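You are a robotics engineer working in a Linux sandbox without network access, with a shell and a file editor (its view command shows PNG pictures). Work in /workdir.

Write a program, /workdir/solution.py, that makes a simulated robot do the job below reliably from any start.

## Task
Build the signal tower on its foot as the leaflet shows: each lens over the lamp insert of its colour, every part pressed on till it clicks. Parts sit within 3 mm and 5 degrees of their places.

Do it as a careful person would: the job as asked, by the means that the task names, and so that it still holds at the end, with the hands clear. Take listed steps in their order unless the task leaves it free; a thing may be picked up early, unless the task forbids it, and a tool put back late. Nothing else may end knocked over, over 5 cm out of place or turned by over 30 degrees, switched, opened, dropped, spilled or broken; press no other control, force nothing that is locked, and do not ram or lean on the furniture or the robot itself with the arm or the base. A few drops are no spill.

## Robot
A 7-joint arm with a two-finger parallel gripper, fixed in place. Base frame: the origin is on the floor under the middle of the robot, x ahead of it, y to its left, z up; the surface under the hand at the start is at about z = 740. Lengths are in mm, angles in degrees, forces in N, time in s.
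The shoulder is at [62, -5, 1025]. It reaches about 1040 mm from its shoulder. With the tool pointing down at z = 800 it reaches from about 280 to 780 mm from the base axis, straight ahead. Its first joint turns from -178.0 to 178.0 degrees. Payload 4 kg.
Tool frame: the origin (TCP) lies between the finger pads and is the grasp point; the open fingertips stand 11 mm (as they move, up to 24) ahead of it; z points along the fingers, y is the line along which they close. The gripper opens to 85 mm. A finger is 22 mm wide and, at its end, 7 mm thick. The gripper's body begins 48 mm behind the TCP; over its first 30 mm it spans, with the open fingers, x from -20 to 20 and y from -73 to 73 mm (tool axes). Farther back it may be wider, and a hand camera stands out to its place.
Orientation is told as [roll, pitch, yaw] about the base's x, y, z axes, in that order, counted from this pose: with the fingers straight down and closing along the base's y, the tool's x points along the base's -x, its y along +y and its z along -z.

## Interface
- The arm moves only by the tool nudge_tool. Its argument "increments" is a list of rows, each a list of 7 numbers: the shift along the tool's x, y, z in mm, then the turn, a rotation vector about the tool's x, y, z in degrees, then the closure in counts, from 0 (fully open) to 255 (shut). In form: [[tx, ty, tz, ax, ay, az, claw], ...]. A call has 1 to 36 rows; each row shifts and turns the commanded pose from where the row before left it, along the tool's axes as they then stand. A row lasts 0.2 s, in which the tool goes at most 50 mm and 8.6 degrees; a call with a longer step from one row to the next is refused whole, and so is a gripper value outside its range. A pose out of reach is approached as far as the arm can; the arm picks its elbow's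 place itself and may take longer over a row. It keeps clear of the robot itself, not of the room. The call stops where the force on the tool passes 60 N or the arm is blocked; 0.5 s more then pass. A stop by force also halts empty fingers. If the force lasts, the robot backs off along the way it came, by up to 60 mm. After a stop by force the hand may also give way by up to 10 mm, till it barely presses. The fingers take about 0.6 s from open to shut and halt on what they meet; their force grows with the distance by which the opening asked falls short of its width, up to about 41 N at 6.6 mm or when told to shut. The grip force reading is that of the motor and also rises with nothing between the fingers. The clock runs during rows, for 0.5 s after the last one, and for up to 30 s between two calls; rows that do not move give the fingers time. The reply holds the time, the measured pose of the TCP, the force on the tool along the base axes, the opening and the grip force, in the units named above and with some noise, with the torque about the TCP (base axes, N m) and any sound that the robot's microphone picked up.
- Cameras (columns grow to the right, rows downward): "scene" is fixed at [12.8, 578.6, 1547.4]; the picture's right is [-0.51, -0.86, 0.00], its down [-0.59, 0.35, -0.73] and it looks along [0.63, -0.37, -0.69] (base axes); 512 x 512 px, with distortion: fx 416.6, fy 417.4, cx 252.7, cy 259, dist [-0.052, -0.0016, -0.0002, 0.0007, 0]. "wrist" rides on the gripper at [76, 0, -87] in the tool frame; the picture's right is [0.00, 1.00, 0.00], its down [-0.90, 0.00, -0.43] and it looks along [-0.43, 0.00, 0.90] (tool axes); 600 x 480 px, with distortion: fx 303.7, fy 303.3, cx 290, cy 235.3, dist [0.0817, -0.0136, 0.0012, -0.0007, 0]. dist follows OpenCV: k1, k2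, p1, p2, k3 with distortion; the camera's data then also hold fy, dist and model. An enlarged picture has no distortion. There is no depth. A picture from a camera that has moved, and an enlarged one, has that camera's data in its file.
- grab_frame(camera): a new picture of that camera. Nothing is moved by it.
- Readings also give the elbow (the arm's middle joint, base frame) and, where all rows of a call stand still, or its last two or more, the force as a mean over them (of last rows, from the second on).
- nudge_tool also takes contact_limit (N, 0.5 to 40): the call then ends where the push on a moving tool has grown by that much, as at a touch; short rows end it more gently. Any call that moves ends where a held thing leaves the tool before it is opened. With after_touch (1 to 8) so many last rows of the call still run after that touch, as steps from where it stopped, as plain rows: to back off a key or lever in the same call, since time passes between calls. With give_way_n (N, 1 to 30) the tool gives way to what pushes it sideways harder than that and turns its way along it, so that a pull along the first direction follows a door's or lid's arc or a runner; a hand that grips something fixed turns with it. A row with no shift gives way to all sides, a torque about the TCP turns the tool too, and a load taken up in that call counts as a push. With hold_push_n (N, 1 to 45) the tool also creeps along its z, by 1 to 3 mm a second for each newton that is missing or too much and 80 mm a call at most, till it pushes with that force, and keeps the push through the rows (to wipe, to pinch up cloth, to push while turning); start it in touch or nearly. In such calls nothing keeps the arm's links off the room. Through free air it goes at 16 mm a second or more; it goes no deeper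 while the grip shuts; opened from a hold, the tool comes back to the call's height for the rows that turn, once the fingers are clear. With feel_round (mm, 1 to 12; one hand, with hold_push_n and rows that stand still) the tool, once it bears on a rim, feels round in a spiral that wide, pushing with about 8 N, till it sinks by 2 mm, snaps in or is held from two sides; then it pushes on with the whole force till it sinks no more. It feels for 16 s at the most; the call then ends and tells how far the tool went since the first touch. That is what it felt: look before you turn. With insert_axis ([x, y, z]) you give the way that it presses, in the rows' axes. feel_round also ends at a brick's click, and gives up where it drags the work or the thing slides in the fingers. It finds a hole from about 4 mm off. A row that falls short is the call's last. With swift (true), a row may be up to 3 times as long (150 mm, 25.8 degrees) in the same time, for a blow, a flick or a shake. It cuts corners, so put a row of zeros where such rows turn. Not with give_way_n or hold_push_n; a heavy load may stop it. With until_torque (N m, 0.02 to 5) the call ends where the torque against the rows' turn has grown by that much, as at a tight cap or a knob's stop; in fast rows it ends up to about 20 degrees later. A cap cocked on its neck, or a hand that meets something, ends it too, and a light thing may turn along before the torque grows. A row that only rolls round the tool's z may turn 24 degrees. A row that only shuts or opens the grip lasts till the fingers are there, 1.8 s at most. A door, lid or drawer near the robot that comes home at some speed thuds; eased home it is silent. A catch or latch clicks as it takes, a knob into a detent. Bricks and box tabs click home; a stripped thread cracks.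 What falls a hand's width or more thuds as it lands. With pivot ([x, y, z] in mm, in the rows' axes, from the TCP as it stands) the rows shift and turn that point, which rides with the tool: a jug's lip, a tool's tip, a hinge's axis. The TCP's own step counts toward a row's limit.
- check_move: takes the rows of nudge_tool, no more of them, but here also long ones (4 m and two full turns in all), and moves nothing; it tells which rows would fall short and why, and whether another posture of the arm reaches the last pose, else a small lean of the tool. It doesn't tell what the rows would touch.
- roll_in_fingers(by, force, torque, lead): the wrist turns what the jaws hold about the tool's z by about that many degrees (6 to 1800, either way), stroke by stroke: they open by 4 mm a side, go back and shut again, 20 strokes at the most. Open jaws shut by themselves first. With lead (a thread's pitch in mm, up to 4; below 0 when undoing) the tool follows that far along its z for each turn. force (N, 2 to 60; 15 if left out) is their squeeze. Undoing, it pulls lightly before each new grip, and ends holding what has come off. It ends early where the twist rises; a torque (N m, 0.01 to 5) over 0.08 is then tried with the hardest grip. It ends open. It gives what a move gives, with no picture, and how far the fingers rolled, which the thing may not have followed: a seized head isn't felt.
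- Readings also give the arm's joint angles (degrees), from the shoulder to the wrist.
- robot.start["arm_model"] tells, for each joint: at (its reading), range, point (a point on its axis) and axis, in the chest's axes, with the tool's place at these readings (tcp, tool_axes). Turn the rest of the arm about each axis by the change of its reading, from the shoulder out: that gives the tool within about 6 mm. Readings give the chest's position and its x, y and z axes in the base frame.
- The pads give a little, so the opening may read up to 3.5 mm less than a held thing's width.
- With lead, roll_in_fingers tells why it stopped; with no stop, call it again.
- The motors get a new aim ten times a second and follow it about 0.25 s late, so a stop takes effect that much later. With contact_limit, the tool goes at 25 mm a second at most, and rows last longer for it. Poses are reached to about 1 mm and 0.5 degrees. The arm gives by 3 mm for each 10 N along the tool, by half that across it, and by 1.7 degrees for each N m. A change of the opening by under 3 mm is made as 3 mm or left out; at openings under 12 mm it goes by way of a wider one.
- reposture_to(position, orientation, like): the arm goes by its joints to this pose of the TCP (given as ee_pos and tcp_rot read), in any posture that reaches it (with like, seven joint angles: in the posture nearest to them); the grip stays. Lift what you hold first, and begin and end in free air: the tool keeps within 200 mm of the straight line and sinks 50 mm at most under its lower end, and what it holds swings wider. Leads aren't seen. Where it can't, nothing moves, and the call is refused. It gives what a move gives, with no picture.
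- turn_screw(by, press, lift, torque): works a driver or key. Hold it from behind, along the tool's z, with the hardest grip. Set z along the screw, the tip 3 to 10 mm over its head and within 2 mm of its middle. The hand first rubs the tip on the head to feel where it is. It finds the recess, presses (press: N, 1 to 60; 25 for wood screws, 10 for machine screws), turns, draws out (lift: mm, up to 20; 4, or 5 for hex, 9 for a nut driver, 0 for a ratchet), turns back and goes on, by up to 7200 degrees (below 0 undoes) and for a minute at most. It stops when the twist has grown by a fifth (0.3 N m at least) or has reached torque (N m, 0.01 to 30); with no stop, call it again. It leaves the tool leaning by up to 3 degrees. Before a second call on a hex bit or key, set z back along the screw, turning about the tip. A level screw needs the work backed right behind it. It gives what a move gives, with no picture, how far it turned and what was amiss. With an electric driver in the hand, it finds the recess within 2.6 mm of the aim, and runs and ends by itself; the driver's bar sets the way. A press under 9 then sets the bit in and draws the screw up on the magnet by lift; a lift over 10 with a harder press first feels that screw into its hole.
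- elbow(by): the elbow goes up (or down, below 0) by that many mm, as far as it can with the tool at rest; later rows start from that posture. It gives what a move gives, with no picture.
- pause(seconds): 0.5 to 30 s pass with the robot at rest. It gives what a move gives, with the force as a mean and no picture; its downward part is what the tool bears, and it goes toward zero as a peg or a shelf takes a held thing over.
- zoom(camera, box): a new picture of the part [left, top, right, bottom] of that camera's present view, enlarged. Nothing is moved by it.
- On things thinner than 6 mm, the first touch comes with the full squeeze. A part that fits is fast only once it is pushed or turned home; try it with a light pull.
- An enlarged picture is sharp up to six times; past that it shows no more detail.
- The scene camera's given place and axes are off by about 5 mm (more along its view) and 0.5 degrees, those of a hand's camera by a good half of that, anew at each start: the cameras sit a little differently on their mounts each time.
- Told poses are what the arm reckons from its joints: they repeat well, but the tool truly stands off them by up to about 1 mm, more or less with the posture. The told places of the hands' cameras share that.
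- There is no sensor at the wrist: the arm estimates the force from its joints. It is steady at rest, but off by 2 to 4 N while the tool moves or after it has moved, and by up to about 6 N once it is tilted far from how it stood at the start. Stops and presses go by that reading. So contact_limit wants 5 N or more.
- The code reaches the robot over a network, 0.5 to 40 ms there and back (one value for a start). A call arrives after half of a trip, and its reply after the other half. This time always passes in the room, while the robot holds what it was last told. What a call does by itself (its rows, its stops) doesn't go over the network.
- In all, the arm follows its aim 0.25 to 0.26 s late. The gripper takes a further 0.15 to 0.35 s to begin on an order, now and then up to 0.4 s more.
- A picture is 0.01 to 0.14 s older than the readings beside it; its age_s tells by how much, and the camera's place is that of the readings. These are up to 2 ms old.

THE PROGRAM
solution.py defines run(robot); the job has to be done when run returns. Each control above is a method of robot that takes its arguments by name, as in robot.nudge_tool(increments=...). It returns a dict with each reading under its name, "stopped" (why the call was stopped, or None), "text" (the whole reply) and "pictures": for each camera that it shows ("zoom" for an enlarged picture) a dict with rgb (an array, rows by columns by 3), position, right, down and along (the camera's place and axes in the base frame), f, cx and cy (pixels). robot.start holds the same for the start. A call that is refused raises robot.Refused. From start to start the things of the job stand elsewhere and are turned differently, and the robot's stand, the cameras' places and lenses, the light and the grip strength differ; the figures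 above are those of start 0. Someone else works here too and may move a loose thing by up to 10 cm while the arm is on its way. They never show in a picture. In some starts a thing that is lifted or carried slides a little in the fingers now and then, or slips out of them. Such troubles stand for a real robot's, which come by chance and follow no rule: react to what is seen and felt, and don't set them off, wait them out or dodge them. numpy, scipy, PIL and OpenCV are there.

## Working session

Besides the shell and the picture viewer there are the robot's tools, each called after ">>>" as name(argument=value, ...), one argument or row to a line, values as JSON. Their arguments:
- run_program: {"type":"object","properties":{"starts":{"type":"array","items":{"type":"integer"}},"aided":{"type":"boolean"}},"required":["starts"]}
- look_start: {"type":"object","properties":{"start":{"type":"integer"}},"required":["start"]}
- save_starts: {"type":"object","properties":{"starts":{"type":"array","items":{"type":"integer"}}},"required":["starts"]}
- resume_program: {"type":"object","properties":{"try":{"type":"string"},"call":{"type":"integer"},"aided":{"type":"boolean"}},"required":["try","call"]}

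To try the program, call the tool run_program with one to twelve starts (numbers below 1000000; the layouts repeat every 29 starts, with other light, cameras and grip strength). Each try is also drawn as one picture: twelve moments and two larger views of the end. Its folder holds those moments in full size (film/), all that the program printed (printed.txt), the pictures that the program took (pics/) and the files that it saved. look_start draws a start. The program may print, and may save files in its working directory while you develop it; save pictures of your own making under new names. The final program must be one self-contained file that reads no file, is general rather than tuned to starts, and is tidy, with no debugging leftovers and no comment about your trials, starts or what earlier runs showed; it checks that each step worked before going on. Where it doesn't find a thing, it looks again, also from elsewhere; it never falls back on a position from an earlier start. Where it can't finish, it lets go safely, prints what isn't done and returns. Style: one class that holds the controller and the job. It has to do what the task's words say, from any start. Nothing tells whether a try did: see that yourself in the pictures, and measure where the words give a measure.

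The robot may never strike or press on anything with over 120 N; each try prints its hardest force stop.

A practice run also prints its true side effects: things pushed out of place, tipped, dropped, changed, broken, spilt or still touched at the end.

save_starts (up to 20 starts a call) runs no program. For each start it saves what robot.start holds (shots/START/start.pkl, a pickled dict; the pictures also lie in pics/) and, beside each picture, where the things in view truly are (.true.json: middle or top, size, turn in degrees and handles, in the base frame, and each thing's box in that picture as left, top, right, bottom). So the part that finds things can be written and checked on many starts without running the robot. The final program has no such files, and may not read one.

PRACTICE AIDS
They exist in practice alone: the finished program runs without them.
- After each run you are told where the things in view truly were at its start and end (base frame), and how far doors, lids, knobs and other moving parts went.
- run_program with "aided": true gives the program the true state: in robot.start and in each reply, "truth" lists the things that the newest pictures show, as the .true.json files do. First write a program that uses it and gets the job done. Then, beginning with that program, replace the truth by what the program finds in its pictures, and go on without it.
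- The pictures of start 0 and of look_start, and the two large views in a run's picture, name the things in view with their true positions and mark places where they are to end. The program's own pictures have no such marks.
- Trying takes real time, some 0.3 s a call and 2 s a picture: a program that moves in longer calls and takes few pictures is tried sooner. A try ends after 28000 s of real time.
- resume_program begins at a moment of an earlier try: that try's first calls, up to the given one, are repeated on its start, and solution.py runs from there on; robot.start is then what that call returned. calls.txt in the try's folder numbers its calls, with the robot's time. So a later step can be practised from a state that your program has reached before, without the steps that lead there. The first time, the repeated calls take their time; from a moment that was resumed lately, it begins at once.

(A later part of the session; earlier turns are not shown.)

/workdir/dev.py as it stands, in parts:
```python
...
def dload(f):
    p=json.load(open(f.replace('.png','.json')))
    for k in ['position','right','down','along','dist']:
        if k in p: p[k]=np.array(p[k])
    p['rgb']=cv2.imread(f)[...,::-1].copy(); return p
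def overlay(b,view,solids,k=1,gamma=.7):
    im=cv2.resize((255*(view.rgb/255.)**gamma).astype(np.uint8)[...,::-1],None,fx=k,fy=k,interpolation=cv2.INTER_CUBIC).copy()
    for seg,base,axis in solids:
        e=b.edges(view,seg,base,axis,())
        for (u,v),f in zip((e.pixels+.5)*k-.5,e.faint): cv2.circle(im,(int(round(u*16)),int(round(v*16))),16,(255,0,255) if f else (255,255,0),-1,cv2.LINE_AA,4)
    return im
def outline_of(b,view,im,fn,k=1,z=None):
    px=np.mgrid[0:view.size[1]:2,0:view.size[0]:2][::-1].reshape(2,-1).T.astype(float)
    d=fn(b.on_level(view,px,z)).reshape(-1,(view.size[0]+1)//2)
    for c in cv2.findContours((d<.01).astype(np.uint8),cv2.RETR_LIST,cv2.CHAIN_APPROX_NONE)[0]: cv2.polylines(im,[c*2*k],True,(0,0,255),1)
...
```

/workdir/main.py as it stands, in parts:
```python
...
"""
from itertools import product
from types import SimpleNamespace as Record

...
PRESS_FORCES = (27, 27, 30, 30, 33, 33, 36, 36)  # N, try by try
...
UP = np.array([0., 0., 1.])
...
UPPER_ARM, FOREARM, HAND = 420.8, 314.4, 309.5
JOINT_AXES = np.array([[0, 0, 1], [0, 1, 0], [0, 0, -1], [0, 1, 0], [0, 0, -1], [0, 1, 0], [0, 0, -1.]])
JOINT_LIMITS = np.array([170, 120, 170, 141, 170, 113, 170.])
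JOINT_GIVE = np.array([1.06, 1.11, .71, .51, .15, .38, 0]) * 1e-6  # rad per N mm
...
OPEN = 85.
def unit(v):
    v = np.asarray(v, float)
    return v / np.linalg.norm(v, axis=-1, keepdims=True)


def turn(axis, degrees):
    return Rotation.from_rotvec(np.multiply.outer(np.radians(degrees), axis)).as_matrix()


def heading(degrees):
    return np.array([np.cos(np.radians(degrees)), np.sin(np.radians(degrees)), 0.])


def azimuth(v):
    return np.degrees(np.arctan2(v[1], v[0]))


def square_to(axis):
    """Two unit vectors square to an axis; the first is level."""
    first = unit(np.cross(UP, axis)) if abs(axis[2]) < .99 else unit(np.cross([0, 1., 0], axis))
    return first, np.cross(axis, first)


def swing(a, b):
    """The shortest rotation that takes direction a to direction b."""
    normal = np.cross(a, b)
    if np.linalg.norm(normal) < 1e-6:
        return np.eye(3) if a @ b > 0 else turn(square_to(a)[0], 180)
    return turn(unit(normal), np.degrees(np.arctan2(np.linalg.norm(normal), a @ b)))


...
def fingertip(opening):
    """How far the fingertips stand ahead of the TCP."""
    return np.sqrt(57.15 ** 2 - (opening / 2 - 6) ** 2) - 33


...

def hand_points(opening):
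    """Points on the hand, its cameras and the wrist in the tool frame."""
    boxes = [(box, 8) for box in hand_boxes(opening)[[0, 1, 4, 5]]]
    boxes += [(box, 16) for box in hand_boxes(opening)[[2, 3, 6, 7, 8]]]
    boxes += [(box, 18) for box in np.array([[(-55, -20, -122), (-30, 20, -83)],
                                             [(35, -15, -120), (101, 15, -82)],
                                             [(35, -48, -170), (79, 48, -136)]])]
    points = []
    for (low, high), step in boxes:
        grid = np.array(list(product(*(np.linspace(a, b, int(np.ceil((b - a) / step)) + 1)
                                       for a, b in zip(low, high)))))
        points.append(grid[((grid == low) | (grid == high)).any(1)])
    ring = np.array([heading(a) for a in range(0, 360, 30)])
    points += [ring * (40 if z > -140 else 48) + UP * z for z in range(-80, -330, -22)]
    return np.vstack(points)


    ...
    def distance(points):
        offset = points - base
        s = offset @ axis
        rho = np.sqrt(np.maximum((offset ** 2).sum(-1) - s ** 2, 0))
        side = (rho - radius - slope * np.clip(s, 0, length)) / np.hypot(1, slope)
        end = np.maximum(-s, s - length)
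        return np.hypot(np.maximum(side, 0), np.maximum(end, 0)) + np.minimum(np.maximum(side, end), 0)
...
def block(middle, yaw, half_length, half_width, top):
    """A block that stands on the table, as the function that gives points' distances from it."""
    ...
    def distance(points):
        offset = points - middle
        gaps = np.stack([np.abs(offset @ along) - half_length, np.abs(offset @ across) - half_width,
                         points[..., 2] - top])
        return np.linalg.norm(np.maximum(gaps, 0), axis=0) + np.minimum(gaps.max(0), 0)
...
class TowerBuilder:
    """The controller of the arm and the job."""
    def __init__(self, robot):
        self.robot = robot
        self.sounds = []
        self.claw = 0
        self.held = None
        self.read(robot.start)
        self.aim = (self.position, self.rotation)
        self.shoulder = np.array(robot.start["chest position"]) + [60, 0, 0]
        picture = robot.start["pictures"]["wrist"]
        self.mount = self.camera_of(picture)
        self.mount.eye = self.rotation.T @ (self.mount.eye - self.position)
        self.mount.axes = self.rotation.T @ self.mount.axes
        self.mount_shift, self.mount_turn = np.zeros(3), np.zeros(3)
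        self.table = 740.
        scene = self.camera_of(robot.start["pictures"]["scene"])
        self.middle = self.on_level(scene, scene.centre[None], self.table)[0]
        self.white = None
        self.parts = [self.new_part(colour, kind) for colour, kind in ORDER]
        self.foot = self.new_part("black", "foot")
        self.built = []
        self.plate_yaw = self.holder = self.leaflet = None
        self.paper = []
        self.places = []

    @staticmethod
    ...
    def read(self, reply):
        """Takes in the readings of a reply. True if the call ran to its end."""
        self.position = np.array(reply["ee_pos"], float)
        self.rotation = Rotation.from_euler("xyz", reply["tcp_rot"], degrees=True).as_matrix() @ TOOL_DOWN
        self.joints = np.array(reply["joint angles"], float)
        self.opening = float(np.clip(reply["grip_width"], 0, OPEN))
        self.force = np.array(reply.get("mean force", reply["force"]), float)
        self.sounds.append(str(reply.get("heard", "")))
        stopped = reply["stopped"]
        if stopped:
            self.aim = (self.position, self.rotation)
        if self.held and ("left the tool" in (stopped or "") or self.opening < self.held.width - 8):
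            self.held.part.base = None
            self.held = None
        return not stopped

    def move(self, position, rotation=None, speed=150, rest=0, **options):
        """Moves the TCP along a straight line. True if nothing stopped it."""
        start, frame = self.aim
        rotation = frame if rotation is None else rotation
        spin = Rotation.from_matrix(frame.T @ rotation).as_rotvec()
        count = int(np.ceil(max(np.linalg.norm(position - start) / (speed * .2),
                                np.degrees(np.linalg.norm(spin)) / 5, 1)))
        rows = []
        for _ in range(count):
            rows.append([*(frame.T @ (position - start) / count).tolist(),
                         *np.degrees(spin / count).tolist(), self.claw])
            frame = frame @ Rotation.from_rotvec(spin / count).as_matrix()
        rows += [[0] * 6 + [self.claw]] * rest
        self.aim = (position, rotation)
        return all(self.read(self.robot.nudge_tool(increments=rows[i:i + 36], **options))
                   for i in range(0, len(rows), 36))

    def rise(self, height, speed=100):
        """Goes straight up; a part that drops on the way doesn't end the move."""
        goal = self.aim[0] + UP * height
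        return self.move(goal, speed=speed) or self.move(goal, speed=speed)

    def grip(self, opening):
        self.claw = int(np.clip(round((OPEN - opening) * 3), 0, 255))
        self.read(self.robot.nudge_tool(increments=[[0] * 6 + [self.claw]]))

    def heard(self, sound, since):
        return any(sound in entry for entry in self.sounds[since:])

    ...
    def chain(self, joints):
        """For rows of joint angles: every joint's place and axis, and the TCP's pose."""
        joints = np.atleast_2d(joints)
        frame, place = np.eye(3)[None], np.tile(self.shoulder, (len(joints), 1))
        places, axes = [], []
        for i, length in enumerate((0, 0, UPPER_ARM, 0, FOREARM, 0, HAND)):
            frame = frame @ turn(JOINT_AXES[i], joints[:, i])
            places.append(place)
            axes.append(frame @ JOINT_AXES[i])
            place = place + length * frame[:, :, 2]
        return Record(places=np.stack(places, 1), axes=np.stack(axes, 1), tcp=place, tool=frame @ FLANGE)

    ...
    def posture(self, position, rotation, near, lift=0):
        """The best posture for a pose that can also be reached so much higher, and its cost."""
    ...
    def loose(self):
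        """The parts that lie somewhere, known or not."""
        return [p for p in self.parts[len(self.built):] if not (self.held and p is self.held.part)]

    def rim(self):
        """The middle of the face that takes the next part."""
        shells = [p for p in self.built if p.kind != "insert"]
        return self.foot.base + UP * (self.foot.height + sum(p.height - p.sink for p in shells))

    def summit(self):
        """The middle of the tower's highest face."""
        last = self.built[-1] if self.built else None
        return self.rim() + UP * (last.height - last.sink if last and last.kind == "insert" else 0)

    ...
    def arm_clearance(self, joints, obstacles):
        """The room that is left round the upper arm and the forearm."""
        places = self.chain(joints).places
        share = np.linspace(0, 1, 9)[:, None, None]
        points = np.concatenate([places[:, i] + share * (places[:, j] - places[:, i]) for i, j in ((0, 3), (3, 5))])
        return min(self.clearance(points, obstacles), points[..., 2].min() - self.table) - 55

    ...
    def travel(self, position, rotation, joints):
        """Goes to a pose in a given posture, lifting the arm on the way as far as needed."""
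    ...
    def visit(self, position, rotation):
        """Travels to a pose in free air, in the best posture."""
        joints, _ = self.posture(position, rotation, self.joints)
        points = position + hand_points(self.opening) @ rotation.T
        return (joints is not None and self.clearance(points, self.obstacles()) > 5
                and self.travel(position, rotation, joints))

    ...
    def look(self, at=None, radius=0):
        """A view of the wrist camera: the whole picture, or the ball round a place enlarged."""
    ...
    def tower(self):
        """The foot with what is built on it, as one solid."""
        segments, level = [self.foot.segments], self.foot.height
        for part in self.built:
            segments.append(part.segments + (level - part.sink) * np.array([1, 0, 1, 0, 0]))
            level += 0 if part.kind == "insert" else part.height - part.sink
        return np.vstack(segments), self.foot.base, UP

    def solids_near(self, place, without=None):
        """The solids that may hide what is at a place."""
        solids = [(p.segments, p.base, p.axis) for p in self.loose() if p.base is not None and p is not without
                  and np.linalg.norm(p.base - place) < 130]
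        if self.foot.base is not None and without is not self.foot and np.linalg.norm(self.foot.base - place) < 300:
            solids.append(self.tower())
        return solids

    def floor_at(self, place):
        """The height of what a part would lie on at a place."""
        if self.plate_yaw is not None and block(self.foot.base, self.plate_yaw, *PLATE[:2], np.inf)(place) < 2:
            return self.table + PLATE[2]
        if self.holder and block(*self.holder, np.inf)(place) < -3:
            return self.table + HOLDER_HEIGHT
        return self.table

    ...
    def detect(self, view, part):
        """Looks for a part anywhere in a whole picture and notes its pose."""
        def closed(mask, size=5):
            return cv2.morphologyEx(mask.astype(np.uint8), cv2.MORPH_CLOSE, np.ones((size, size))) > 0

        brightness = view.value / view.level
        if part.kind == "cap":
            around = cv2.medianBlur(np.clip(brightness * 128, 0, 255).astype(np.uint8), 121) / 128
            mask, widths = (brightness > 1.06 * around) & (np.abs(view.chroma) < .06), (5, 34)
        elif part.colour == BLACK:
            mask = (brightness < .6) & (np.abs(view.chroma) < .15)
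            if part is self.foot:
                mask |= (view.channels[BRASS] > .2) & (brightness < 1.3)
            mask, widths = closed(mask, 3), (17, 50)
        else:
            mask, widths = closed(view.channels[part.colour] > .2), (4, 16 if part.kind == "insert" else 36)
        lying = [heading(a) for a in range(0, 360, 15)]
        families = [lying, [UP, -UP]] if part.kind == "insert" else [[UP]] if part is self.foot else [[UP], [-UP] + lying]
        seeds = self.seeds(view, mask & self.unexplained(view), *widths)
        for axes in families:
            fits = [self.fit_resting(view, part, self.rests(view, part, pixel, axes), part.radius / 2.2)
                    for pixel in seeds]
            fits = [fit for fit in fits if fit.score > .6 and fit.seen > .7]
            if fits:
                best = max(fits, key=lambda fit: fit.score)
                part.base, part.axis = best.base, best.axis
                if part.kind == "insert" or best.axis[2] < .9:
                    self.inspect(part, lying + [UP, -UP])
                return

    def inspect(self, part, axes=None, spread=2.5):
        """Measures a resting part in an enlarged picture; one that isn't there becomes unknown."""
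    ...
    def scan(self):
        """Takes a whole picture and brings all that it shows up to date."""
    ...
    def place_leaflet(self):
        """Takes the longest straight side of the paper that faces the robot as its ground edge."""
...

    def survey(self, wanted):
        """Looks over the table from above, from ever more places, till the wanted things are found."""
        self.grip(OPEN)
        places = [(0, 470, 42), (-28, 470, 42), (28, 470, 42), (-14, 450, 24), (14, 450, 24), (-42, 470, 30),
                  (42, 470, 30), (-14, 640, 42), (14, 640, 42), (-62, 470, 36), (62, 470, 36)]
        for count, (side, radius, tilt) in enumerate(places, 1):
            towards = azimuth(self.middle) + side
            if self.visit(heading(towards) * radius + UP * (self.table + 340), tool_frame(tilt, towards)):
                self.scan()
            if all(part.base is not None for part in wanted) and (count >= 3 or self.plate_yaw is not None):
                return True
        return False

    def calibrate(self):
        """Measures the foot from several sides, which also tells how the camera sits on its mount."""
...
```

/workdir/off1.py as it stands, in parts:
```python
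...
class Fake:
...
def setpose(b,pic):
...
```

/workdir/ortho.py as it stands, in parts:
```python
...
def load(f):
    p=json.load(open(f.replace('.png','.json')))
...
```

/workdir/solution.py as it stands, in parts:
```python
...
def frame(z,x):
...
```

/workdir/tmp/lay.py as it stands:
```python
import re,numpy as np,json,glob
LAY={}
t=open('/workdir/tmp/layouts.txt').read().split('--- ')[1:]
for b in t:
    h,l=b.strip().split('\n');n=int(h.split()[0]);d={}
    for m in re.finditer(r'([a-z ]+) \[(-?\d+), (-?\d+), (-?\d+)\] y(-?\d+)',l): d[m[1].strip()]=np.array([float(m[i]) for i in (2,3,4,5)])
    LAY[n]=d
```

```bash
cd /workdir && cp main.py tmp/main_v0.py && python - <<'EOF'
s=open('main.py').read()
s=s.replace('''from itertools import product
''','''from functools import lru_cache
from itertools import product
''')
s=s.replace('''def swing(a, b):''','''def rolls(axis, local_axis):
    """The tool's rotations, in steps of 15 degrees, that lay one of its directions along an axis."""
    world, local = (np.column_stack([*square_to(a), a]) for a in (axis, local_axis))
    return turn(axis, np.arange(0, 360, 15)) @ world @ local.T


def angle_between(a, b):
    return np.degrees(np.arccos(np.clip(a @ b, -1, 1)))


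def swing(a, b):''')
s=s.replace('''def hand_points(opening):
    """Points''','''@lru_cache(maxsize=None)
def hand_points(opening):
    """Points''')
s=s.replace('''        self.opening = float(np.clip(reply["grip_width"], 0, OPEN))''','''        self.opening = round(np.clip(reply["grip_width"], 0, OPEN) * 2) / 2''')
s=s.replace('''        self.held = None
        self.read(robot.start)
        self.aim = (self.position, self.rotation)
''','''        self.held = self.aim = None
        self.read(robot.start)
''')
s=s.replace('''        if stopped:
            self.aim = (self.position, self.rotation)
''','''        if (stopped or not self.aim or np.linalg.norm(self.aim[0] - self.position) > 1.5
                or np.abs(self.aim[1] - self.rotation).max() > .02):
            self.aim = (self.position, self.rotation)
''')
s=s.replace("def move(self, position, rotation=None, speed=150, rest=0, **options):","def move(self, position, rotation=None, speed=150, rest=1, **options):")
s=s.replace('''                if part.kind == "insert" or best.axis[2] < .9:
''','''                if self.plate_yaw is not None and (part.kind == "insert" or best.axis[2] < .9):
''')
s=s.replace('''        self.grip(OPEN)
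        places = [(0''','''        places = [(0''')
s=s.replace('''tool_frame(tilt, towards)):
                self.scan()
            if all(part.base is not None for part in wanted) and (count >= 3 or self.plate_yaw is not None):
''','''tool_frame(tilt, towards)):
                self.grip(OPEN)
                self.scan()
            if count >= least and all(part.base is not None for part in wanted):
''')
s=s.replace("def survey(self, wanted):","def survey(self, wanted, least=1):")
s=s.replace('''        self.claw = int(np.clip(round((OPEN - opening) * 3), 0, 255))
        self.read(self.robot.nudge_tool(increments=[[0] * 6 + [self.claw]]))
''','''        claw = int(np.clip(round((OPEN - opening) * 3), 0, 255))
        if claw != self.claw:
            self.claw = claw
            self.read(self.robot.nudge_tool(increments=[[0] * 6 + [claw]]))
''')
s+='''
    # ------------------------------------------------------------ planning grips
    def seat(self, part):
        """Where the base of the next part belongs."""
        return self.rim() - UP * part.sink

    def is_seated(self, part):
        return (part.base is not None and np.linalg.norm(part.base - self.seat(part)) < 5
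                and angle_between(part.axis, UP) < 8)

    def goals(self, part, aside):
        """Where a part may be put, best first: on the tower, or on a free spot for a better grip."""
        spots = np.array([heading(azimuth(self.middle) + side) * radius + UP * self.table
                          for side in range(-45, 46, 3) for radius in range(440, 700, 20)])
        things = self.obstacles(part)
        room = np.min([distance(spots + UP * 10) for distance in things], 0)
        outside = [max(-cv2.pointPolygonTest(self.area, (x, y), True), 0) for x, y, _ in spots]
        spot = spots[np.argmax(np.minimum(room, 110) - 2 * np.array(outside)
                               + .2 * np.minimum(np.linalg.norm(spots - self.foot.base, axis=1), 250)
                               - .1 * np.abs(np.linalg.norm(spots[:, :2], axis=1) - 560))]
        goals = [] if aside else [Record(base=self.seat(part), axis=UP, cost=0, on_tower=True)]
        if part.kind != "insert":
            goals.append(Record(base=spot, axis=UP, cost=200, on_tower=False))
        for side in (0, 45, -45, 90, -90, 135, -135):
            axis = heading(azimuth(spot) + 180 + side)
            goals.append(Record(base=spot + UP * part.radius - axis * part.middle, axis=axis,
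                                cost=250 + abs(side) / 2, on_tower=False))
        return goals

    def choose(self, options, without, gaps):
        """The cheapest of some tool poses that the arm reaches from above with the hand clear.

        An option has a position, a rotation, the width between the fingers, a lift
        and a cost. The chosen one also gets an opening and its joints when lifted.
        """
        for option in options:
            option.joints, awkward = self.posture(option.position + UP * option.lift, option.rotation,
                                                  self.joints, -option.lift)
            option.cost += awkward
        obstacles, best = self.obstacles(without), Record(cost=np.inf)
        for option in sorted(options, key=lambda option: option.cost):
            for gap in gaps:
                cost = option.cost + 9 * (gaps[0] - gap)
                if cost >= best.cost:
                    break
                local = np.vstack([hand_points(option.width), hand_points(option.width + 2 * gap)])
                points, spare = option.position + local @ option.rotation.T, 4 * (local[:, 2] < -40)
                room = np.array([(distance(points) - spare).min() for distance in obstacles])
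                cost += .5 * (np.maximum(10 - room, 0) ** 2).sum()
                if (room.min() > 1 and (points[:, 2] - 2 * spare).min() > self.table + 1 and cost < best.cost
                        and self.arm_clearance(option.joints, obstacles) > 10):
                    best = Record(**{**vars(option), "cost": cost, "opening": option.width + 2 * gap})
        return best if np.isfinite(best.cost) else None

    def plan_place(self, hold, goals):
        """The tool pose that brings a part, held in a given way, to the first goal that allows it."""
        for goal in goals:
            lift = self.summit()[2] + 10 - goal.base[2] if goal.on_tower else 65
            options = [Record(position=goal.base - rotation @ hold.base, rotation=rotation, width=hold.width,
                              lift=lift, goal=goal, cost=goal.cost + .5 * angle_between(rotation[:, 2], -UP))
                       for rotation in rolls(goal.axis, hold.axis)
                       if angle_between(rotation[:, 2], -UP) < (95 if goal.on_tower else 62)]
            best = self.choose(options, hold.part, [5])
            if best:
                return best
        return None

    def hold_of(self, part, rotation):
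        """How a resting part best lies between the pads of a tool so turned; None if it can't."""
        axis, up = rotation.T @ part.axis, rotation[2]
        by_ends = abs(axis[1]) > .7
        width, level = (part.height, part.height / 2) if by_ends else (2 * part.radius, np.mean(part.band))
        line = (np.arange(-6, 7)[:, None] * np.array([1., 0, 0]) if by_ends
                else (np.arange(*part.band)[:, None] + .5 - level) * axis)
        tip = fingertip(width)
        middles = np.mgrid[-12:13, 0:1, -30:9:.5].reshape(3, -1).T + UP * tip
        contact = middles[:, None] + line
        touching = (np.abs(contact[..., 0]) < 9.5) & (np.abs(contact[..., 2] - tip + 18) < 17)
        overlap = touching.sum(1)
        centre = (contact * touching[..., None]).sum(1) / np.maximum(overlap, 1)[:, None]
        bases = middles - axis * level
        corners = np.array(list(product((-11, 11), (-width / 2 - 7, width / 2 + 7), [tip])))
        floor = self.floor_at(part.base + part.axis * part.middle)
        over_floor = (corners @ up).min() - bases @ up + part.base[2] - floor
        over_base = (corners @ axis).min() - bases @ axis - part.bare if axis[2] < .2 and not by_ends else 4
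        inmost = bases[:, 2] + min(axis[2] * part.height, 0) - part.radius * np.hypot(*axis[:2])
        merit = (np.minimum(overlap, 24) - .3 * np.abs((centre - bases) @ axis - part.middle)
                 - .2 * np.abs(centre[:, 0]) + .3 * np.minimum(tip - centre[:, 2], 10)
                 + .6 * np.minimum(over_floor, 4) + .2 * np.minimum(over_floor, 12) + .5 * np.minimum(over_base, 4))
        merit[(overlap < 8) | (over_floor < 1.8) | (over_base < 0) | (inmost < tip - 52)] = -np.inf
        best = merit.argmax()
        if not np.isfinite(merit[best]):
            return None
        return Record(part=part, base=bases[best], axis=axis, width=width, cost=2 * max(16 - overlap[best], 0))

    def plan_grip(self, part, goals):
        """The tool pose for picking a part that also suits putting it down."""
        options, sight = [], unit(self.mount.eye)
        for axis in [turn([0, 1., 0], lean) @ -UP for lean in range(0, 360, 10)] + [heading(90), heading(-90)]:
            grips = []
            for rotation in rolls(part.axis, axis):
                tilt, slant = angle_between(rotation[:, 2], -UP), abs(rotation[2, 1])
                hold = self.hold_of(part, rotation) if tilt < 62 and slant < .55 else None
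                if hold:
                    position = part.base - rotation @ hold.base
                    lowest = position[2] + (hand_points(hold.width) @ rotation[2]).min()
                    grips.append(Record(position=position, rotation=rotation, width=hold.width, hold=hold,
                                        lift=max(self.table + 62 - lowest, 30),
                                        cost=hold.cost + .5 * tilt + 80 * slant
                                        + 2 * max(28 - angle_between(axis, sight), 0)))
            grip = self.choose(grips, part, [8, 5.5, 3.5])
            place = grip and self.plan_place(grip.hold, goals)
            if place:
                grip.cost += place.cost
                options.append(grip)
        return min(options, key=lambda option: option.cost, default=None)

    # ------------------------------------------------------------ handling a part
    def pick(self, part, grip):
        """Takes a part, measuring it again at each stage of the way down. True if it is held."""
        planned = (part.base, part.axis)
        self.grip(grip.opening)
        if not self.travel(grip.position + UP * grip.lift, grip.rotation, grip.joints):
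            return False
        self.scan()
        for height, tolerance in ((12, 4), (0, 3), (0, 2.5)):
            if part.base is None or not self.inspect(part):
                break
            if np.linalg.norm(part.base - planned[0]) > tolerance or angle_between(part.axis, planned[1]) > 10:
                break
            planned = (part.base, part.axis)
            rotation = swing(grip.rotation @ grip.hold.axis, part.axis) @ grip.rotation
            position = part.base - rotation @ grip.hold.base
            if np.linalg.norm(position - self.position) < 2:
                return self.lift(part, grip)
            if not self.move(position + UP * height, rotation, contact_limit=10):
                break
        self.move(self.aim[0] + UP * max(grip.position[2] + grip.lift - self.aim[0][2], 0))
        return False

    def lift(self, part, grip):
        """Shuts the fingers on a part and lifts it. True if it came along."""
        base, axis = self.rotation.T @ (part.base - self.position), self.rotation.T @ part.axis
        self.grip(0)
        if -5 < self.opening - grip.width < 3:
            axis = swing(axis, grip.hold.axis if abs(axis[1]) > .7 else unit(axis * [1, 0, 1])) @ axis
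            self.held = Record(part=part, axis=axis, width=grip.width,
                               base=base + [0, grip.hold.base[1] - base[1], 0])
            self.rise(grip.lift, speed=80)
        else:
            self.grip(grip.opening)
            self.rise(grip.lift)
        return self.measure_held()

    def measure_held(self):
        """Measures how the held part lies in the fingers. False if nothing is held."""
        if not self.held:
            return False
        held, part = self.held, self.held.part
        middle = self.position + self.rotation @ (held.base + held.axis * part.middle)
        view = self.look(middle, np.hypot(part.radius, part.height / 2) + 8)
        x, y, z = self.rotation.T
        for spread, leans in ((2, [0]), (5, [0, -15, 15, -30, 30, -45, 45])):
            guesses = [(middle - axis * part.middle, axis) for axis in turn(y, leans) @ self.rotation @ held.axis]
            fit = self.fit(view, part.segments, guesses, [spread * x, spread * z, .7 * y],
                           lambda axis: [x, 2 * spread * y, z], self.solids_near(middle))
            if fit.score > .7:
                break
        if fit.score > .5:
            held.base, held.axis = self.rotation.T @ (fit.base - self.position), self.rotation.T @ fit.axis
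        return True

    def held_base(self):
        return self.position + self.rotation @ self.held.base

    def bring(self, base, axis, **options):
        """Moves the held part to a pose nearby. True if it got there, still held."""
        correction = swing(self.rotation @ self.held.axis, axis)
        shift = base - correction @ self.rotation @ self.held.base - self.position
        return self.move(self.aim[0] + shift, correction @ self.aim[1], **options) and self.held is not None

    def put(self, goals):
        """Carries the held part to a goal and lets it go there."""
        part = self.held.part
        for miss in (0, 0, 2, -2, 4, -4):
            place = self.held and self.plan_place(self.held, goals)
            if not place:
                return
            goal, base = place.goal, place.goal.base
            from_camera = unit((place.rotation @ (self.held.base - self.mount.eye)) * [1, 1, 0])
            hover = place.position + UP * place.lift
            if not self.travel(hover, place.rotation, place.joints):
                continue
            if goal.on_tower:
                base = base + self.tower_offset(from_camera) + miss * from_camera
            if self.lower(base, goal, place.lift):
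                self.let_go(place.opening, place.lift + 30)
                return
            if not self.held:
                part.base, part.axis = goal.base, goal.axis
                return

    def tower_offset(self, from_camera):
        """How far from its known place the tower is seen, from the pose for setting a part on."""
        start = self.aim[0]
        hidden = self.held.part.kind != "insert"
        if hidden:
            self.move(start + 50 * from_camera)
        segments, base, axis = self.tower()
        held = [(self.held.part.segments, self.held_base(), self.rotation @ self.held.axis)] if self.held else []
        fit = self.fit(self.look(self.rim(), 50), segments, [(base, axis)], np.diag([1.5, 1.5, .5]), others=held)
        if hidden:
            self.move(start)
        return (fit.base - base) * [1, 1, 0] if fit.score > .6 else np.zeros(3)

    def lower(self, base, goal, lift):
        """Lowers the held part to just above its place; where it is blocked, it is lifted again."""
        engaged = self.held.part.sink if self.held and goal.on_tower else 4
        for height in (lift, engaged + 4):
            if not self.measure_held() or not self.bring(base + UP * height, goal.axis, contact_limit=10):
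                break
        else:
            if self.measure_held() and np.linalg.norm((self.held_base() - base)[:2]) > .5:
                self.bring(base + UP * (engaged + 3), goal.axis, contact_limit=10)
            if self.held:
                self.bring(base + UP * (2.2 if goal.on_tower else 1), goal.axis, speed=12, contact_limit=8)
            if self.held and self.held_base()[2] < base[2] + engaged - (0 if not goal.on_tower else 2.5):
                return True
        self.rise(max(base[2] + lift - self.held_base()[2], 0) if self.held else lift)
        return False

    def let_go(self, opening, lift):
        part = self.held.part
        part.base, part.axis = self.held_base() - UP, self.rotation @ self.held.axis
        self.held = None
        self.grip(opening)
        self.rise(lift)

    def press(self, part, since):
        """Checks that a part sits on the tower and presses it till it has clicked."""
        top, tip = self.seat(part) + UP * part.height, fingertip(part.thumb)
        options = [Record(position=top - rotation @ [-11 * np.sign(tilt), 0, tip], rotation=rotation,
                          width=part.thumb, lift=30, cost=abs(tilt) + 10 * (tilt < 0))
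                   for tilt in (10, 20, 30, 40, -10, -20, -30)
                   for rotation in (tool_frame(tilt, towards) for towards in range(0, 360, 20))]
        pose = self.choose(options, part, [0])
        if not pose or not self.travel(pose.position + UP * pose.lift, pose.rotation, pose.joints):
            return False
        fit = self.fit(self.look(top - UP * part.height / 2, 48), part.segments, [(self.seat(part), UP)],
                       np.diag([2.5, 2.5, 2]), lambda axis: np.eye(3)[:2] * 3, [self.tower()])
        part.base, part.axis = (fit.base, fit.axis) if fit.score > .45 else (None, None)
        if not self.is_seated(part):
            return False
        self.grip(part.thumb)
        clicked = False
        for force in PRESS_FORCES:
            if not self.move(pose.position + UP * 4.5, contact_limit=8):
                break
            start = len(self.sounds)
            self.push(force, 3.5)
            clicked = self.heard("snap", since) and not self.heard("pop", start)
            if clicked:
                break
        self.rise(pose.lift + 10)
        return clicked

    def push(self, force, gap):
        """Pushes straight down from a gap above, and eases off the same way.

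        The tool is aimed along the arm's give, so that it doesn't pull sideways.
        """
        give, resting = self.give(), self.force[2]
        way = -give * (force - 5 + gap / give[2])
        self.move(self.aim[0] + way, speed=15, rest=3)
        for _ in range(3):
            missing = force - abs(self.force[2] - resting)
            if missing < 2:
                break
            step = -give * min(missing, 8)
            self.move(self.aim[0] + step, speed=15, rest=3)
            way = way + step
        self.move(self.aim[0] - way, speed=25, rest=3)

    # ------------------------------------------------------------ the job
    def prepare(self):
        """Finds the foot and the leaflet, measures the foot, and then finds the parts."""
        if not self.survey([self.foot], least=3):
            raise RuntimeError("the foot was not found")
        self.place_leaflet()
        self.calibrate()
        for part in self.parts:
            part.base = None
        self.survey(self.parts, least=3)
        places = [thing.base[:2] for thing in self.parts + [self.foot] if thing.base is not None]
        self.area = cv2.convexHull(np.array(places, np.float32))

    def find(self, part):
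        """Looks for a part from where the hand is, and then from all over the table."""
        if part.base is None:
            self.scan()
        if part.base is None and not self.survey([part]):
            raise RuntimeError(f"the {part.name} was not found")

    def fetch(self, part):
        """Moves a part towards the tower; if it is hemmed in, moves a neighbour aside instead."""
        others = sorted((p for p in self.loose() if p is not part and p.base is not None),
                        key=lambda p: np.linalg.norm(p.base - part.base))
        for thing in [part] + others[:3]:
            goals = self.goals(thing, aside=thing is not part)
            grip = self.plan_grip(thing, goals)
            if grip:
                if self.pick(thing, grip):
                    self.put(goals)
                if self.held:
                    self.put(self.goals(thing, aside=True))
                if self.held:
                    raise RuntimeError(f"the {thing.name} could not be put down")
                return
        raise RuntimeError(f"there is no way to grip the {part.name}")

    def fix(self, part):
        """Sets a part on the tower and presses it home."""
        since = len(self.sounds)
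        for _ in range(14):
            self.find(part)
            if not self.is_seated(part):
                since = len(self.sounds)
                self.fetch(part)
            if self.is_seated(part) and self.press(part, since):
                self.built.append(part)
                return
        raise RuntimeError(f"the {part.name} did not click home")

    def withdraw(self):
        """Lays down what is still held and takes the hand away."""
        if self.held:
            self.move(self.aim[0] - UP * (self.position[2] - self.table), contact_limit=8)
        if self.held:
            self.let_go(self.held.width + 10, 60)
        self.visit(heading(azimuth(self.middle)) * 430 + UP * (self.table + 340), tool_frame(30, azimuth(self.middle)))

    def build(self):
        try:
            self.prepare()
            for part in self.parts:
                self.fix(part)
        except (RuntimeError, self.robot.Refused) as trouble:
            print(f"Stopped: {trouble}. Not mounted: {', '.join(p.name for p in self.parts[len(self.built):])}.")
        else:
            print("The tower is built; every part has clicked home.")
        self.withdraw()


def run(robot):
    TowerBuilder(robot).build()
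'''
s=s.replace('''        self.places = []
''','''        self.area = None
''')
open('main.py','w').write(s)
EOF
cat > tmp/t_kin.py <<'EOF'
exec(open('off1.py').read().split("if __name__")[0])
for n in (0,2,5,13):
    r=Fake(n);b=TowerBuilder(r)
    c=b.chain(b.joints);print(n,c.tcp[0]-b.position,np.degrees(Rotation.from_matrix(c.tool[0].T@b.rotation).as_rotvec()),b.posture(b.position,b.rotation,b.joints),b.joints,b.give())
print(tool_frame(30,0),len(hand_points(50)))
t=time.time();[b.posture(b.position,b.rotation,b.joints,50) for _ in range(100)];print((time.time()-t)*10,'ms')
EOF
python tmp/t_kin.py
```

```text
0 [-8.9 -0.1  4.6] [ 0. -0.  0.] (array([  18.6,   28.7,   45. ,   84.8,  -20.6,   75. , -151.7]), np.float64(32.76792588896061)) [  19.7   27.6   46.3   86.   -20.3   75.1 -151.4] [ 0.1 -0.   0.5]
2 [-1.3 -0.8  0.6] [ 0.  0. -0.] (array([ -43.9,    9.2,    0. ,   87.6,    0. ,   83.2, -136.1]), np.float64(11.179473001807818)) [ -42.1    9.1    2.4   87.6   -0.4   83.3 -135.5] [ 0.  -0.   0.5]
5 [ -2.5 -14.2  -9.2] [ 0.1 -0.1 -0.1] (array([-41.6,  25.4, -60. ,  88.7,  22.3,  78.7, 159.6]), np.float64(69.09232572179151)) [128.7 -47.1  84.   90.2  46.9  94.2 137. ] [0.  0.  0.4]
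13 [-3.5  1.4  1.7] [ 0.1 -0.   0.1] (array([ -41.6,   26. ,    0. ,   69.4,    0.3,   84.7, -138.1]), np.float64(13.025799032979542)) [ -32.2   26.1   16.2   69.8   -6.8   85.1 -132.2] [ 0.  -0.   0.6]
[[ 0.9 -0.   0.5]
 [-0.  -1.  -0. ]
 [ 0.5  0.  -0.9]] 784
0.2643251419067383 ms
```

```bash
cd /workdir && cat kin.py | head -40; python - <<'EOF'
import pickle,numpy as np
np.set_printoptions(precision=2,suppress=True,linewidth=200)
s=pickle.load(open('shots/2/start.pkl','rb'))
m=s['arm_model'];print(m)
EOF
```

```text
L1,L2,L3=420.8,314.4,309.5
SH=np.array([60,0,1025.])
LIM=np.array([[-175,175],[-126,126],[-175,175],[2,145],[-175,175],[-117,117],[-175,175.]])
def Ry(a): c,s=np.cos(a),np.sin(a); return np.array([[c,0,s],[0,1,0],[-s,0,c]])
def Rz(a): c,s=np.cos(a),np.sin(a); return np.array([[c,-s,0],[s,c,0],[0,0,1]])
def fk(q):
    q=np.radians(q)
    A=Rz(q[0])@Ry(q[1]); E=SH+A[:,2]*L1
    A=A@Rz(-q[2])@Ry(q[3]); W=E+A[:,2]*L2
    A=A@Rz(-q[4])@Ry(q[5])@Rz(-q[6])@np.diag([-1,-1,1])
    return W+A[:,2]*L3,A
def wrap(a): return (a+180)%360-180
def ik(p,R,q3=0,flip=False):
    W=p-L3*R[:,2]-SH; d=np.linalg.norm(W)
    c=(d*d-L1*L1-L2*L2)/(2*L1*L2)
    if abs(c)>1: return None
    q4=np.arccos(c); q3=np.radians(q3)
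    w=np.array([L2*np.sin(q4)*np.cos(q3),-L2*np.sin(q4)*np.sin(q3),L1+L2*c])
    x=np.sqrt(W[0]**2+W[1]**2-w[1]**2)
    q1=np.arctan2(W[1],W[0])-np.arctan2(w[1],x); q2=np.arctan2(x,W[2])-np.arctan2(w[0],w[2])
    M=(Rz(q1)@Ry(q2)@Rz(-q3)@Ry(q4)).T@R@np.diag([-1,-1,1])
    q6=np.arccos(M[2,2]); q5=-np.arctan2(M[1,2],M[0,2]); q7=-np.arctan2(M[2,1],-M[2,0])
    if flip: q5,q6,q7=q5+np.pi,-q6,q7+np.pi
    return wrap(np.degrees([q1,q2,q3,q4,q5,q6,q7]))
def frame(z,x):
    z=unit(z); x=unit(np.array(x,float)-z*(z@x)); return np.c_[x,np.cross(z,x),z]
def rpy(R): return [float(a) for a in Rot.from_matrix(R@R0).as_euler('xyz',degrees=True)]
def jmove(b,p,R,q):
    q0=np.array(b.last['joint angles']); n=int(np.ceil(np.abs(q-q0).max()/4))+2
    p0,Ra=fk(q0); p1,Rb=fk(q)
    e0,e1=b.p-p0,p-p1; r0=Rot.from_matrix(Ra.T@b.R).as_rotvec(); r1=Rot.from_matrix(Rb.T@R).as_rotvec()
    while True:
        P=[];
        for t in np.linspace(0,1,n+1):
            a,A=fk(q0+t*(q-q0)); P.append((a+e0+t*(e1-e0),A@Rot.from_rotvec(r0+t*(r1-r0)).as_matrix()))
        rows=[[*map(float,A.T@(c-a)),*map(float,np.degrees(Rot.from_matrix(A.T@C).as_rotvec())),b.claw] for (a,A),(c,C) in zip(P,P[1:])]
        r=np.array(rows)
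        if np.linalg.norm(r[:,:3],axis=1).max()<45 and np.linalg.norm(r[:,3:6],axis=1).max()<8: break
        n+=2
    for i in range(0,len(rows),36):
{'at': [-42.07, 9.1, 2.41, 87.64, -0.39, 83.26, -135.5], 'range': [[-175.0, 175.0], [-126.0, 126.0], [-175.0, 175.0], [2.0, 145.0], [-175.0, 175.0], [-117.0, 117.0], [-175.0, 175.0]], 'point': [[60.0, 0.0, -128.4], [56.4, -4.0, 0.0], [76.8, -31.0, 207.7], [106.0, -48.8, 415.4], [258.1, -189.3, 390.9], [333.2, -262.9, 378.5], [333.4, -262.8, 211.1]], 'axis': [[0.0, 0.0, 1.0], [0.6701, 0.7423, 0.0], [-0.1174, 0.106, -0.9874], [0.7003, 0.7138, -0.0067], [-0.7083, 0.6961, 0.1173], [0.7009, 0.7132, 0.0001], [-0.0001, 0.0, 1.0]], 'slides': [False, False, False, False, False, False, False], 'tcp': [333.4, -262.8, 69.0], 'tool_axes': [[-1.0, -0.0001, -0.0001], [-0.0001, 1.0, 0.0], [0.0001, 0.0, -1.0]]}
```

```bash
cd /workdir && cat > tmp/t_kin2.py <<'EOF'
exec(open('off1.py').read().split("if __name__")[0])
A=[];Y=[]
for n in range(29):
    r=Fake(n);b=TowerBuilder(r)
    c=b.chain(b.joints);A.append(np.c_[c.axes[0].T,c.tool[0][:,:2]]);Y.append(b.position-c.tcp[0])
A=np.vstack(A);Y=np.concatenate(Y)
for cols in ([1,3],[1,3,5],range(9)):
    x=np.linalg.lstsq(A[:,cols],Y,rcond=None)[0];print(x,np.abs(A[:,cols]@x-Y).max(),np.abs(Y).max())
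EOF
python tmp/t_kin2.py
```

```text
[-11.8  13.1] 0.8045438044463866 15.666068902277175
[-11.8  12.9   0.2] 0.8009838800062132 15.666068902277175
[-92.  -11.8   0.4  12.8  -0.1   0.2  92.4   0.    0.1] 0.7514359391027348 15.666068902277175
```

```bash
cd /workdir && python - <<'EOF'
s=open('main.py').read()
s=s.replace('''        for i, length in enumerate((0, 0, UPPER_ARM, 0, FOREARM, 0, HAND)):''','''        for i, length in enumerate((0, 0, UPPER_ARM, 0, FOREARM, 0, HAND)):''')
s=s.replace('''            place = place + length * frame[:, :, 2]
''','''            place = place + length * frame[:, :, 2] + JOINT_OFFSETS[i] * axes[-1]
''')
s=s.replace('''JOINT_LIMITS =''','''JOINT_OFFSETS = (0, -11.8, 0, 13, 0, 0, 0)  # along each joint's axis
JOINT_LIMITS =''')
open('main.py','w').write(s)
EOF
cat > hook.py <<'EOF'
# logging harness
import traceback, base64, os
np.set_printoptions(precision=1,suppress=True,linewidth=250)
LOG=open('log.txt','w'); ST=Record(t=0,n=0,truth={},pic=0,depth=0,b=None)
def log(*a): print(f'[{ST.n} {ST.t:.0f}]'+' '*ST.depth,*a,file=LOG,flush=True)
def tkey(name): w=name.split(); return w[0]+' '+w[-1]
def note_truth(r):
    for x in r.get('truth') or []:
        if isinstance(x,dict) and 'name' in x: ST.truth[tkey(x['name'])]=(ST.n,x)
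class Spy:
    def __init__(s,r): s.r=r; s.start=r.start; s.Refused=r.Refused; note_truth(r.start)
    def __getattr__(s,name):
        def call(**kw):
            try: r=getattr(s.r,name)(**kw)
            except s.r.Refused as e: log('  REFUSED',name,np.round(kw.get('like',0)),str(e)[:80]); raise
            ST.n+=1; ST.t=r.get('time_s',ST.t); note_truth(r); ST.last=r
            if ST.n<12 and name in('zoom','grab_frame') and not hasattr(ST,name): setattr(ST,name,1); log(name,list(r),str(r.get('truth'))[:300])
            if name=='reposture_to': log('  .repost',np.round(kw['like']),'dq',np.abs(np.array(r['joint angles'])-kw['like']).max().round(0),'err',np.array(r['ee_pos'])-kw['position'],r.get('heard') or '',r['stopped'] or '')
            if name=='nudge_tool':
                inc=np.array(kw['increments']); e=np.array(r['ee_pos'])-ST.b.aim[0]
                if r.get('heard') or r['stopped'] or np.linalg.norm(e)>1.5 or not inc[:,:6].any():
                    log('  .nudge',len(inc),'at',np.array(r['ee_pos']),'err',e,'F',r.get('mean force',r['force']),'w',r['grip_width'],('HEARD '+str(r['heard'])) if r.get('heard') else '',(r['stopped'] or '')[:70])
            return r
        return call
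def terr(part,base,axis):
    t=ST.truth.get(part.name)
    if not t or base is None or ST.n-t[0]>1: return ''
    m=t[1].get('middle') or t[1].get('top')
    return f'TERR {base+axis*part.height/2-np.array(m)}'
def wrap(name,fmt=None,pre=None):
    f=getattr(TowerBuilder,name)
    def g(self,*a,**k):
        if pre: log(name,pre(self,*a,**k))
        t=time.process_time(); ST.depth+=bool(pre)
        try: r=f(self,*a,**k)
        finally: ST.depth-=bool(pre)
        if fmt:
            s=fmt(self,r,*a,**k)
            if s is not None: log(name,'->',s,f'cpu{time.process_time()-t:.1f}' if time.process_time()-t>1.5 else '')
        return r
    setattr(TowerBuilder,name,g)
def lean(axis): return round(np.degrees(np.arctan2(axis[0],-axis[2])),1)
def f_fit(self,r,view,seg,guesses,shifts,turns=None,others=()):
    ST.fit=r
    if not view.dist.any() and SAVE:
        ST.pic+=1; im=overlay(self,view,[(seg,r.base,r.axis)]); cv2.putText(im,f'{ST.n} {r.score:.2f} {r.seen:.2f}',(5,25),0,.8,(0,255,255),2)
        cv2.imwrite(f'f{ST.n:04d}.jpg',im)
def f_scan(self,r):
    if SAVE:
        v=ST.whole; im=overlay(self,v,[(p.segments,p.base,p.axis) for p in self.loose()+[self.foot] if p.base is not None])
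        if self.leaflet: outline_of(self,v,im,self.leaflet_distance,z=740)
        if self.holder: outline_of(self,v,im,block(*self.holder,760),z=756)
        if self.plate_yaw is not None: outline_of(self,v,im,block(self.foot.base,self.plate_yaw,55,45,760),z=748)
        cv2.imwrite(f's{ST.n:04d}.jpg',im)
    return 'unknown: '+','.join(p.name for p in self.loose()+[self.foot] if p.base is None)
def f_look(self,r,at=None,radius=0):
    if at is None: ST.whole=r
    if 'ee_pos' in ST.last and np.linalg.norm(np.array(ST.last['ee_pos'])-self.position)>.35: return f'drift {np.array(ST.last["ee_pos"])-self.position}'
def fs(): return f'sc {ST.fit.score:.2f}/{ST.fit.seen:.2f}'
def pose(o): return f'pos {o.position} tilt {angle_between(o.rotation[:,2],-UP):.0f} q {o.joints.round()} cost {o.cost:.0f} open {o.opening}' if o else None
SAVE=True
wrap('fit',f_fit); wrap('scan',f_scan); wrap('look',f_look)
wrap('inspect',lambda s,r,p,*a,**k:f'{p.name} {fs()} {ST.fit.base} {ST.fit.axis.round(2).tolist()} {terr(p,p.base,p.axis)}')
wrap('calibrate',lambda s,r:f'foot {s.foot.base} shift {s.mount_shift} turn {np.degrees(s.mount_turn).round(2).tolist()} plate {s.plate_yaw} leaflet {s.leaflet} holder {s.holder}')
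wrap('prepare',lambda s,r:' '.join(f'\n    {p.name} {p.base} {p.axis}' for p in s.parts))
wrap('plan_grip',lambda s,r,p,g:f'{p.name} {pose(r)}'+(f' lean {lean(r.hold.axis)} base {r.hold.base} y {r.hold.axis[1]:.0f}' if r else ''))
wrap('measure_held',lambda s,r:f'{fs()} base {s.held.base} lean {lean(s.held.axis)} y {np.degrees(s.held.axis[1]):.1f} {terr(s.held.part,s.held_base(),s.rotation@s.held.axis)}' if r else 'LOST')
wrap('tower_offset',lambda s,r,*a:f'{fs()} {r}')
wrap('travel',lambda s,r,p,R,q:None if r else f'FAILED {p} {q.round()}')
wrap('pick',lambda s,r,*a:r,lambda s,p,g:p.name)
wrap('put',None,lambda s,g:'')
wrap('lower',lambda s,r,base,*a:f'{r} '+(f'{s.held_base()-base}' if s.held else 'LOST'),lambda s,b,g,l:f'{b} tower {g.on_tower} tilt {angle_between(s.rotation[:,2],-UP):.0f} q {s.joints.round()}')
wrap('press',lambda s,r,p,*a:f'{r} {fs()} {ST.fit.base-s.seat(p)} tilt {angle_between(ST.fit.axis,UP):.1f}',lambda s,p,*a:p.name)
wrap('push',None,lambda s,f,g:f'{f} give {s.give().round(2).tolist()} F0 {s.force} tilt {angle_between(s.rotation[:,2],-UP):.0f}')
def snapshot(s,p):
    d={k:v for k,v in vars(s).items() if k not in('robot','last_view','paper')}
    pickle.dump((d,ST.n),open(f'state{ST.n:04d}.pkl','wb')); return '===== '+p.name
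wrap('fix',None,snapshot)
def run(robot):
    spy=Spy(robot)
    if STATE:
        b=TowerBuilder.__new__(TowerBuilder); d,ST.n=pickle.loads(base64.b64decode(STATE)); vars(b).update(d); b.robot=spy; b.paper=[]; ST.b=b
        b.prepare=lambda:None
        done=list(b.built); fix=b.fix; b.fix=lambda p:None if any(p is x for x in done) else fix(p)
    else: ST.b=b=TowerBuilder(spy)
    if STOP:
        fix2=b.fix
        def f(p):
            if len(b.built)>=STOP: raise RuntimeError('dev stop')
            fix2(p)
        b.fix=f
    try: b.build()
    except Exception: log(traceback.format_exc()); print(traceback.format_exc()[-600:])
    print('time',ST.t,'calls',ST.n,'cpu',round(time.process_time()))
EOF
cat > mk.sh <<'EOF'
#!/bin/bash
# mk.sh [stop] [state.pkl]
cd /workdir
cat main.py dev.py hook.py > solution.py
echo "STOP=${1:-0}" >> solution.py
if [ -n "$2" ]; then echo "STATE='$(base64 -w0 $2)'" >> solution.py; else echo "STATE=None" >> solution.py; fi
python -m pyflakes main.py 2>/dev/null
python -c "import ast;ast.parse(open('solution.py').read())"
EOF
chmod +x mk.sh; ./mk.sh 2
cat > tmp/t_plan.py <<'EOF'
exec(open('off1.py').read().split("if __name__")[0])
for n in (5,13,17,22):
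    r=Fake(n);b=TowerBuilder(r);fs=sorted(glob.glob(f'runs/016_start{n}/pics/*wrist.png'))[-3:]
    for f in (fs[1],fs[0],fs[2]):
        r.pic=dload(f);setpose(b,r.pic);b.scan()
    b.place_leaflet(); b.plate_yaw=90
    b.area=cv2.convexHull(np.array([p.base[:2] for p in b.parts if p.base is not None],np.float32))
    b.joints=b.posture(b.position,b.rotation,np.zeros(7))[0]
    for p in b.parts:
        if p.base is not None:
            t=time.time();goals=b.goals(p,False);g=b.plan_grip(p,goals)
            if g:
                pl=b.plan_place(g.hold,goals)
                print(n,p.name,p.base,f'{time.time()-t:.1f}s lean',np.degrees(np.arctan2(g.hold.axis[0],-g.hold.axis[2])).round(),g.hold.base,g.joints.round(),g.opening,round(g.cost),'|',pl.goal.on_tower,pl.joints.round(),round(pl.cost))
            else: print(n,p.name,'NONE')
        b.built.append(p)
EOF
python tmp/t_plan.py
```

```text
Traceback (most recent call last):
  File "/workdir/tmp/t_plan.py", line 4, in <module>
    for f in (fs[1],fs[0],fs[2]):
              ~~^^^
IndexError: list index out of range
```

```bash
cd /workdir && sed -i 's/(5,13,17,22)/(9,13,17,22)/' tmp/t_plan.py && python tmp/t_plan.py
```

```text
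Traceback (most recent call last):
  File "/workdir/tmp/t_plan.py", line 11, in <module>
    t=time.time();goals=b.goals(p,False);g=b.plan_grip(p,goals)
                                           ~~~~~~~~~~~^^^^^^^^^
  File "<string>", line 983, in plan_grip
  File "<string>", line 909, in choose
  File "<string>", line 336, in posture
TypeError: unsupported operand type(s) for -: 'float' and 'NoneType'
```

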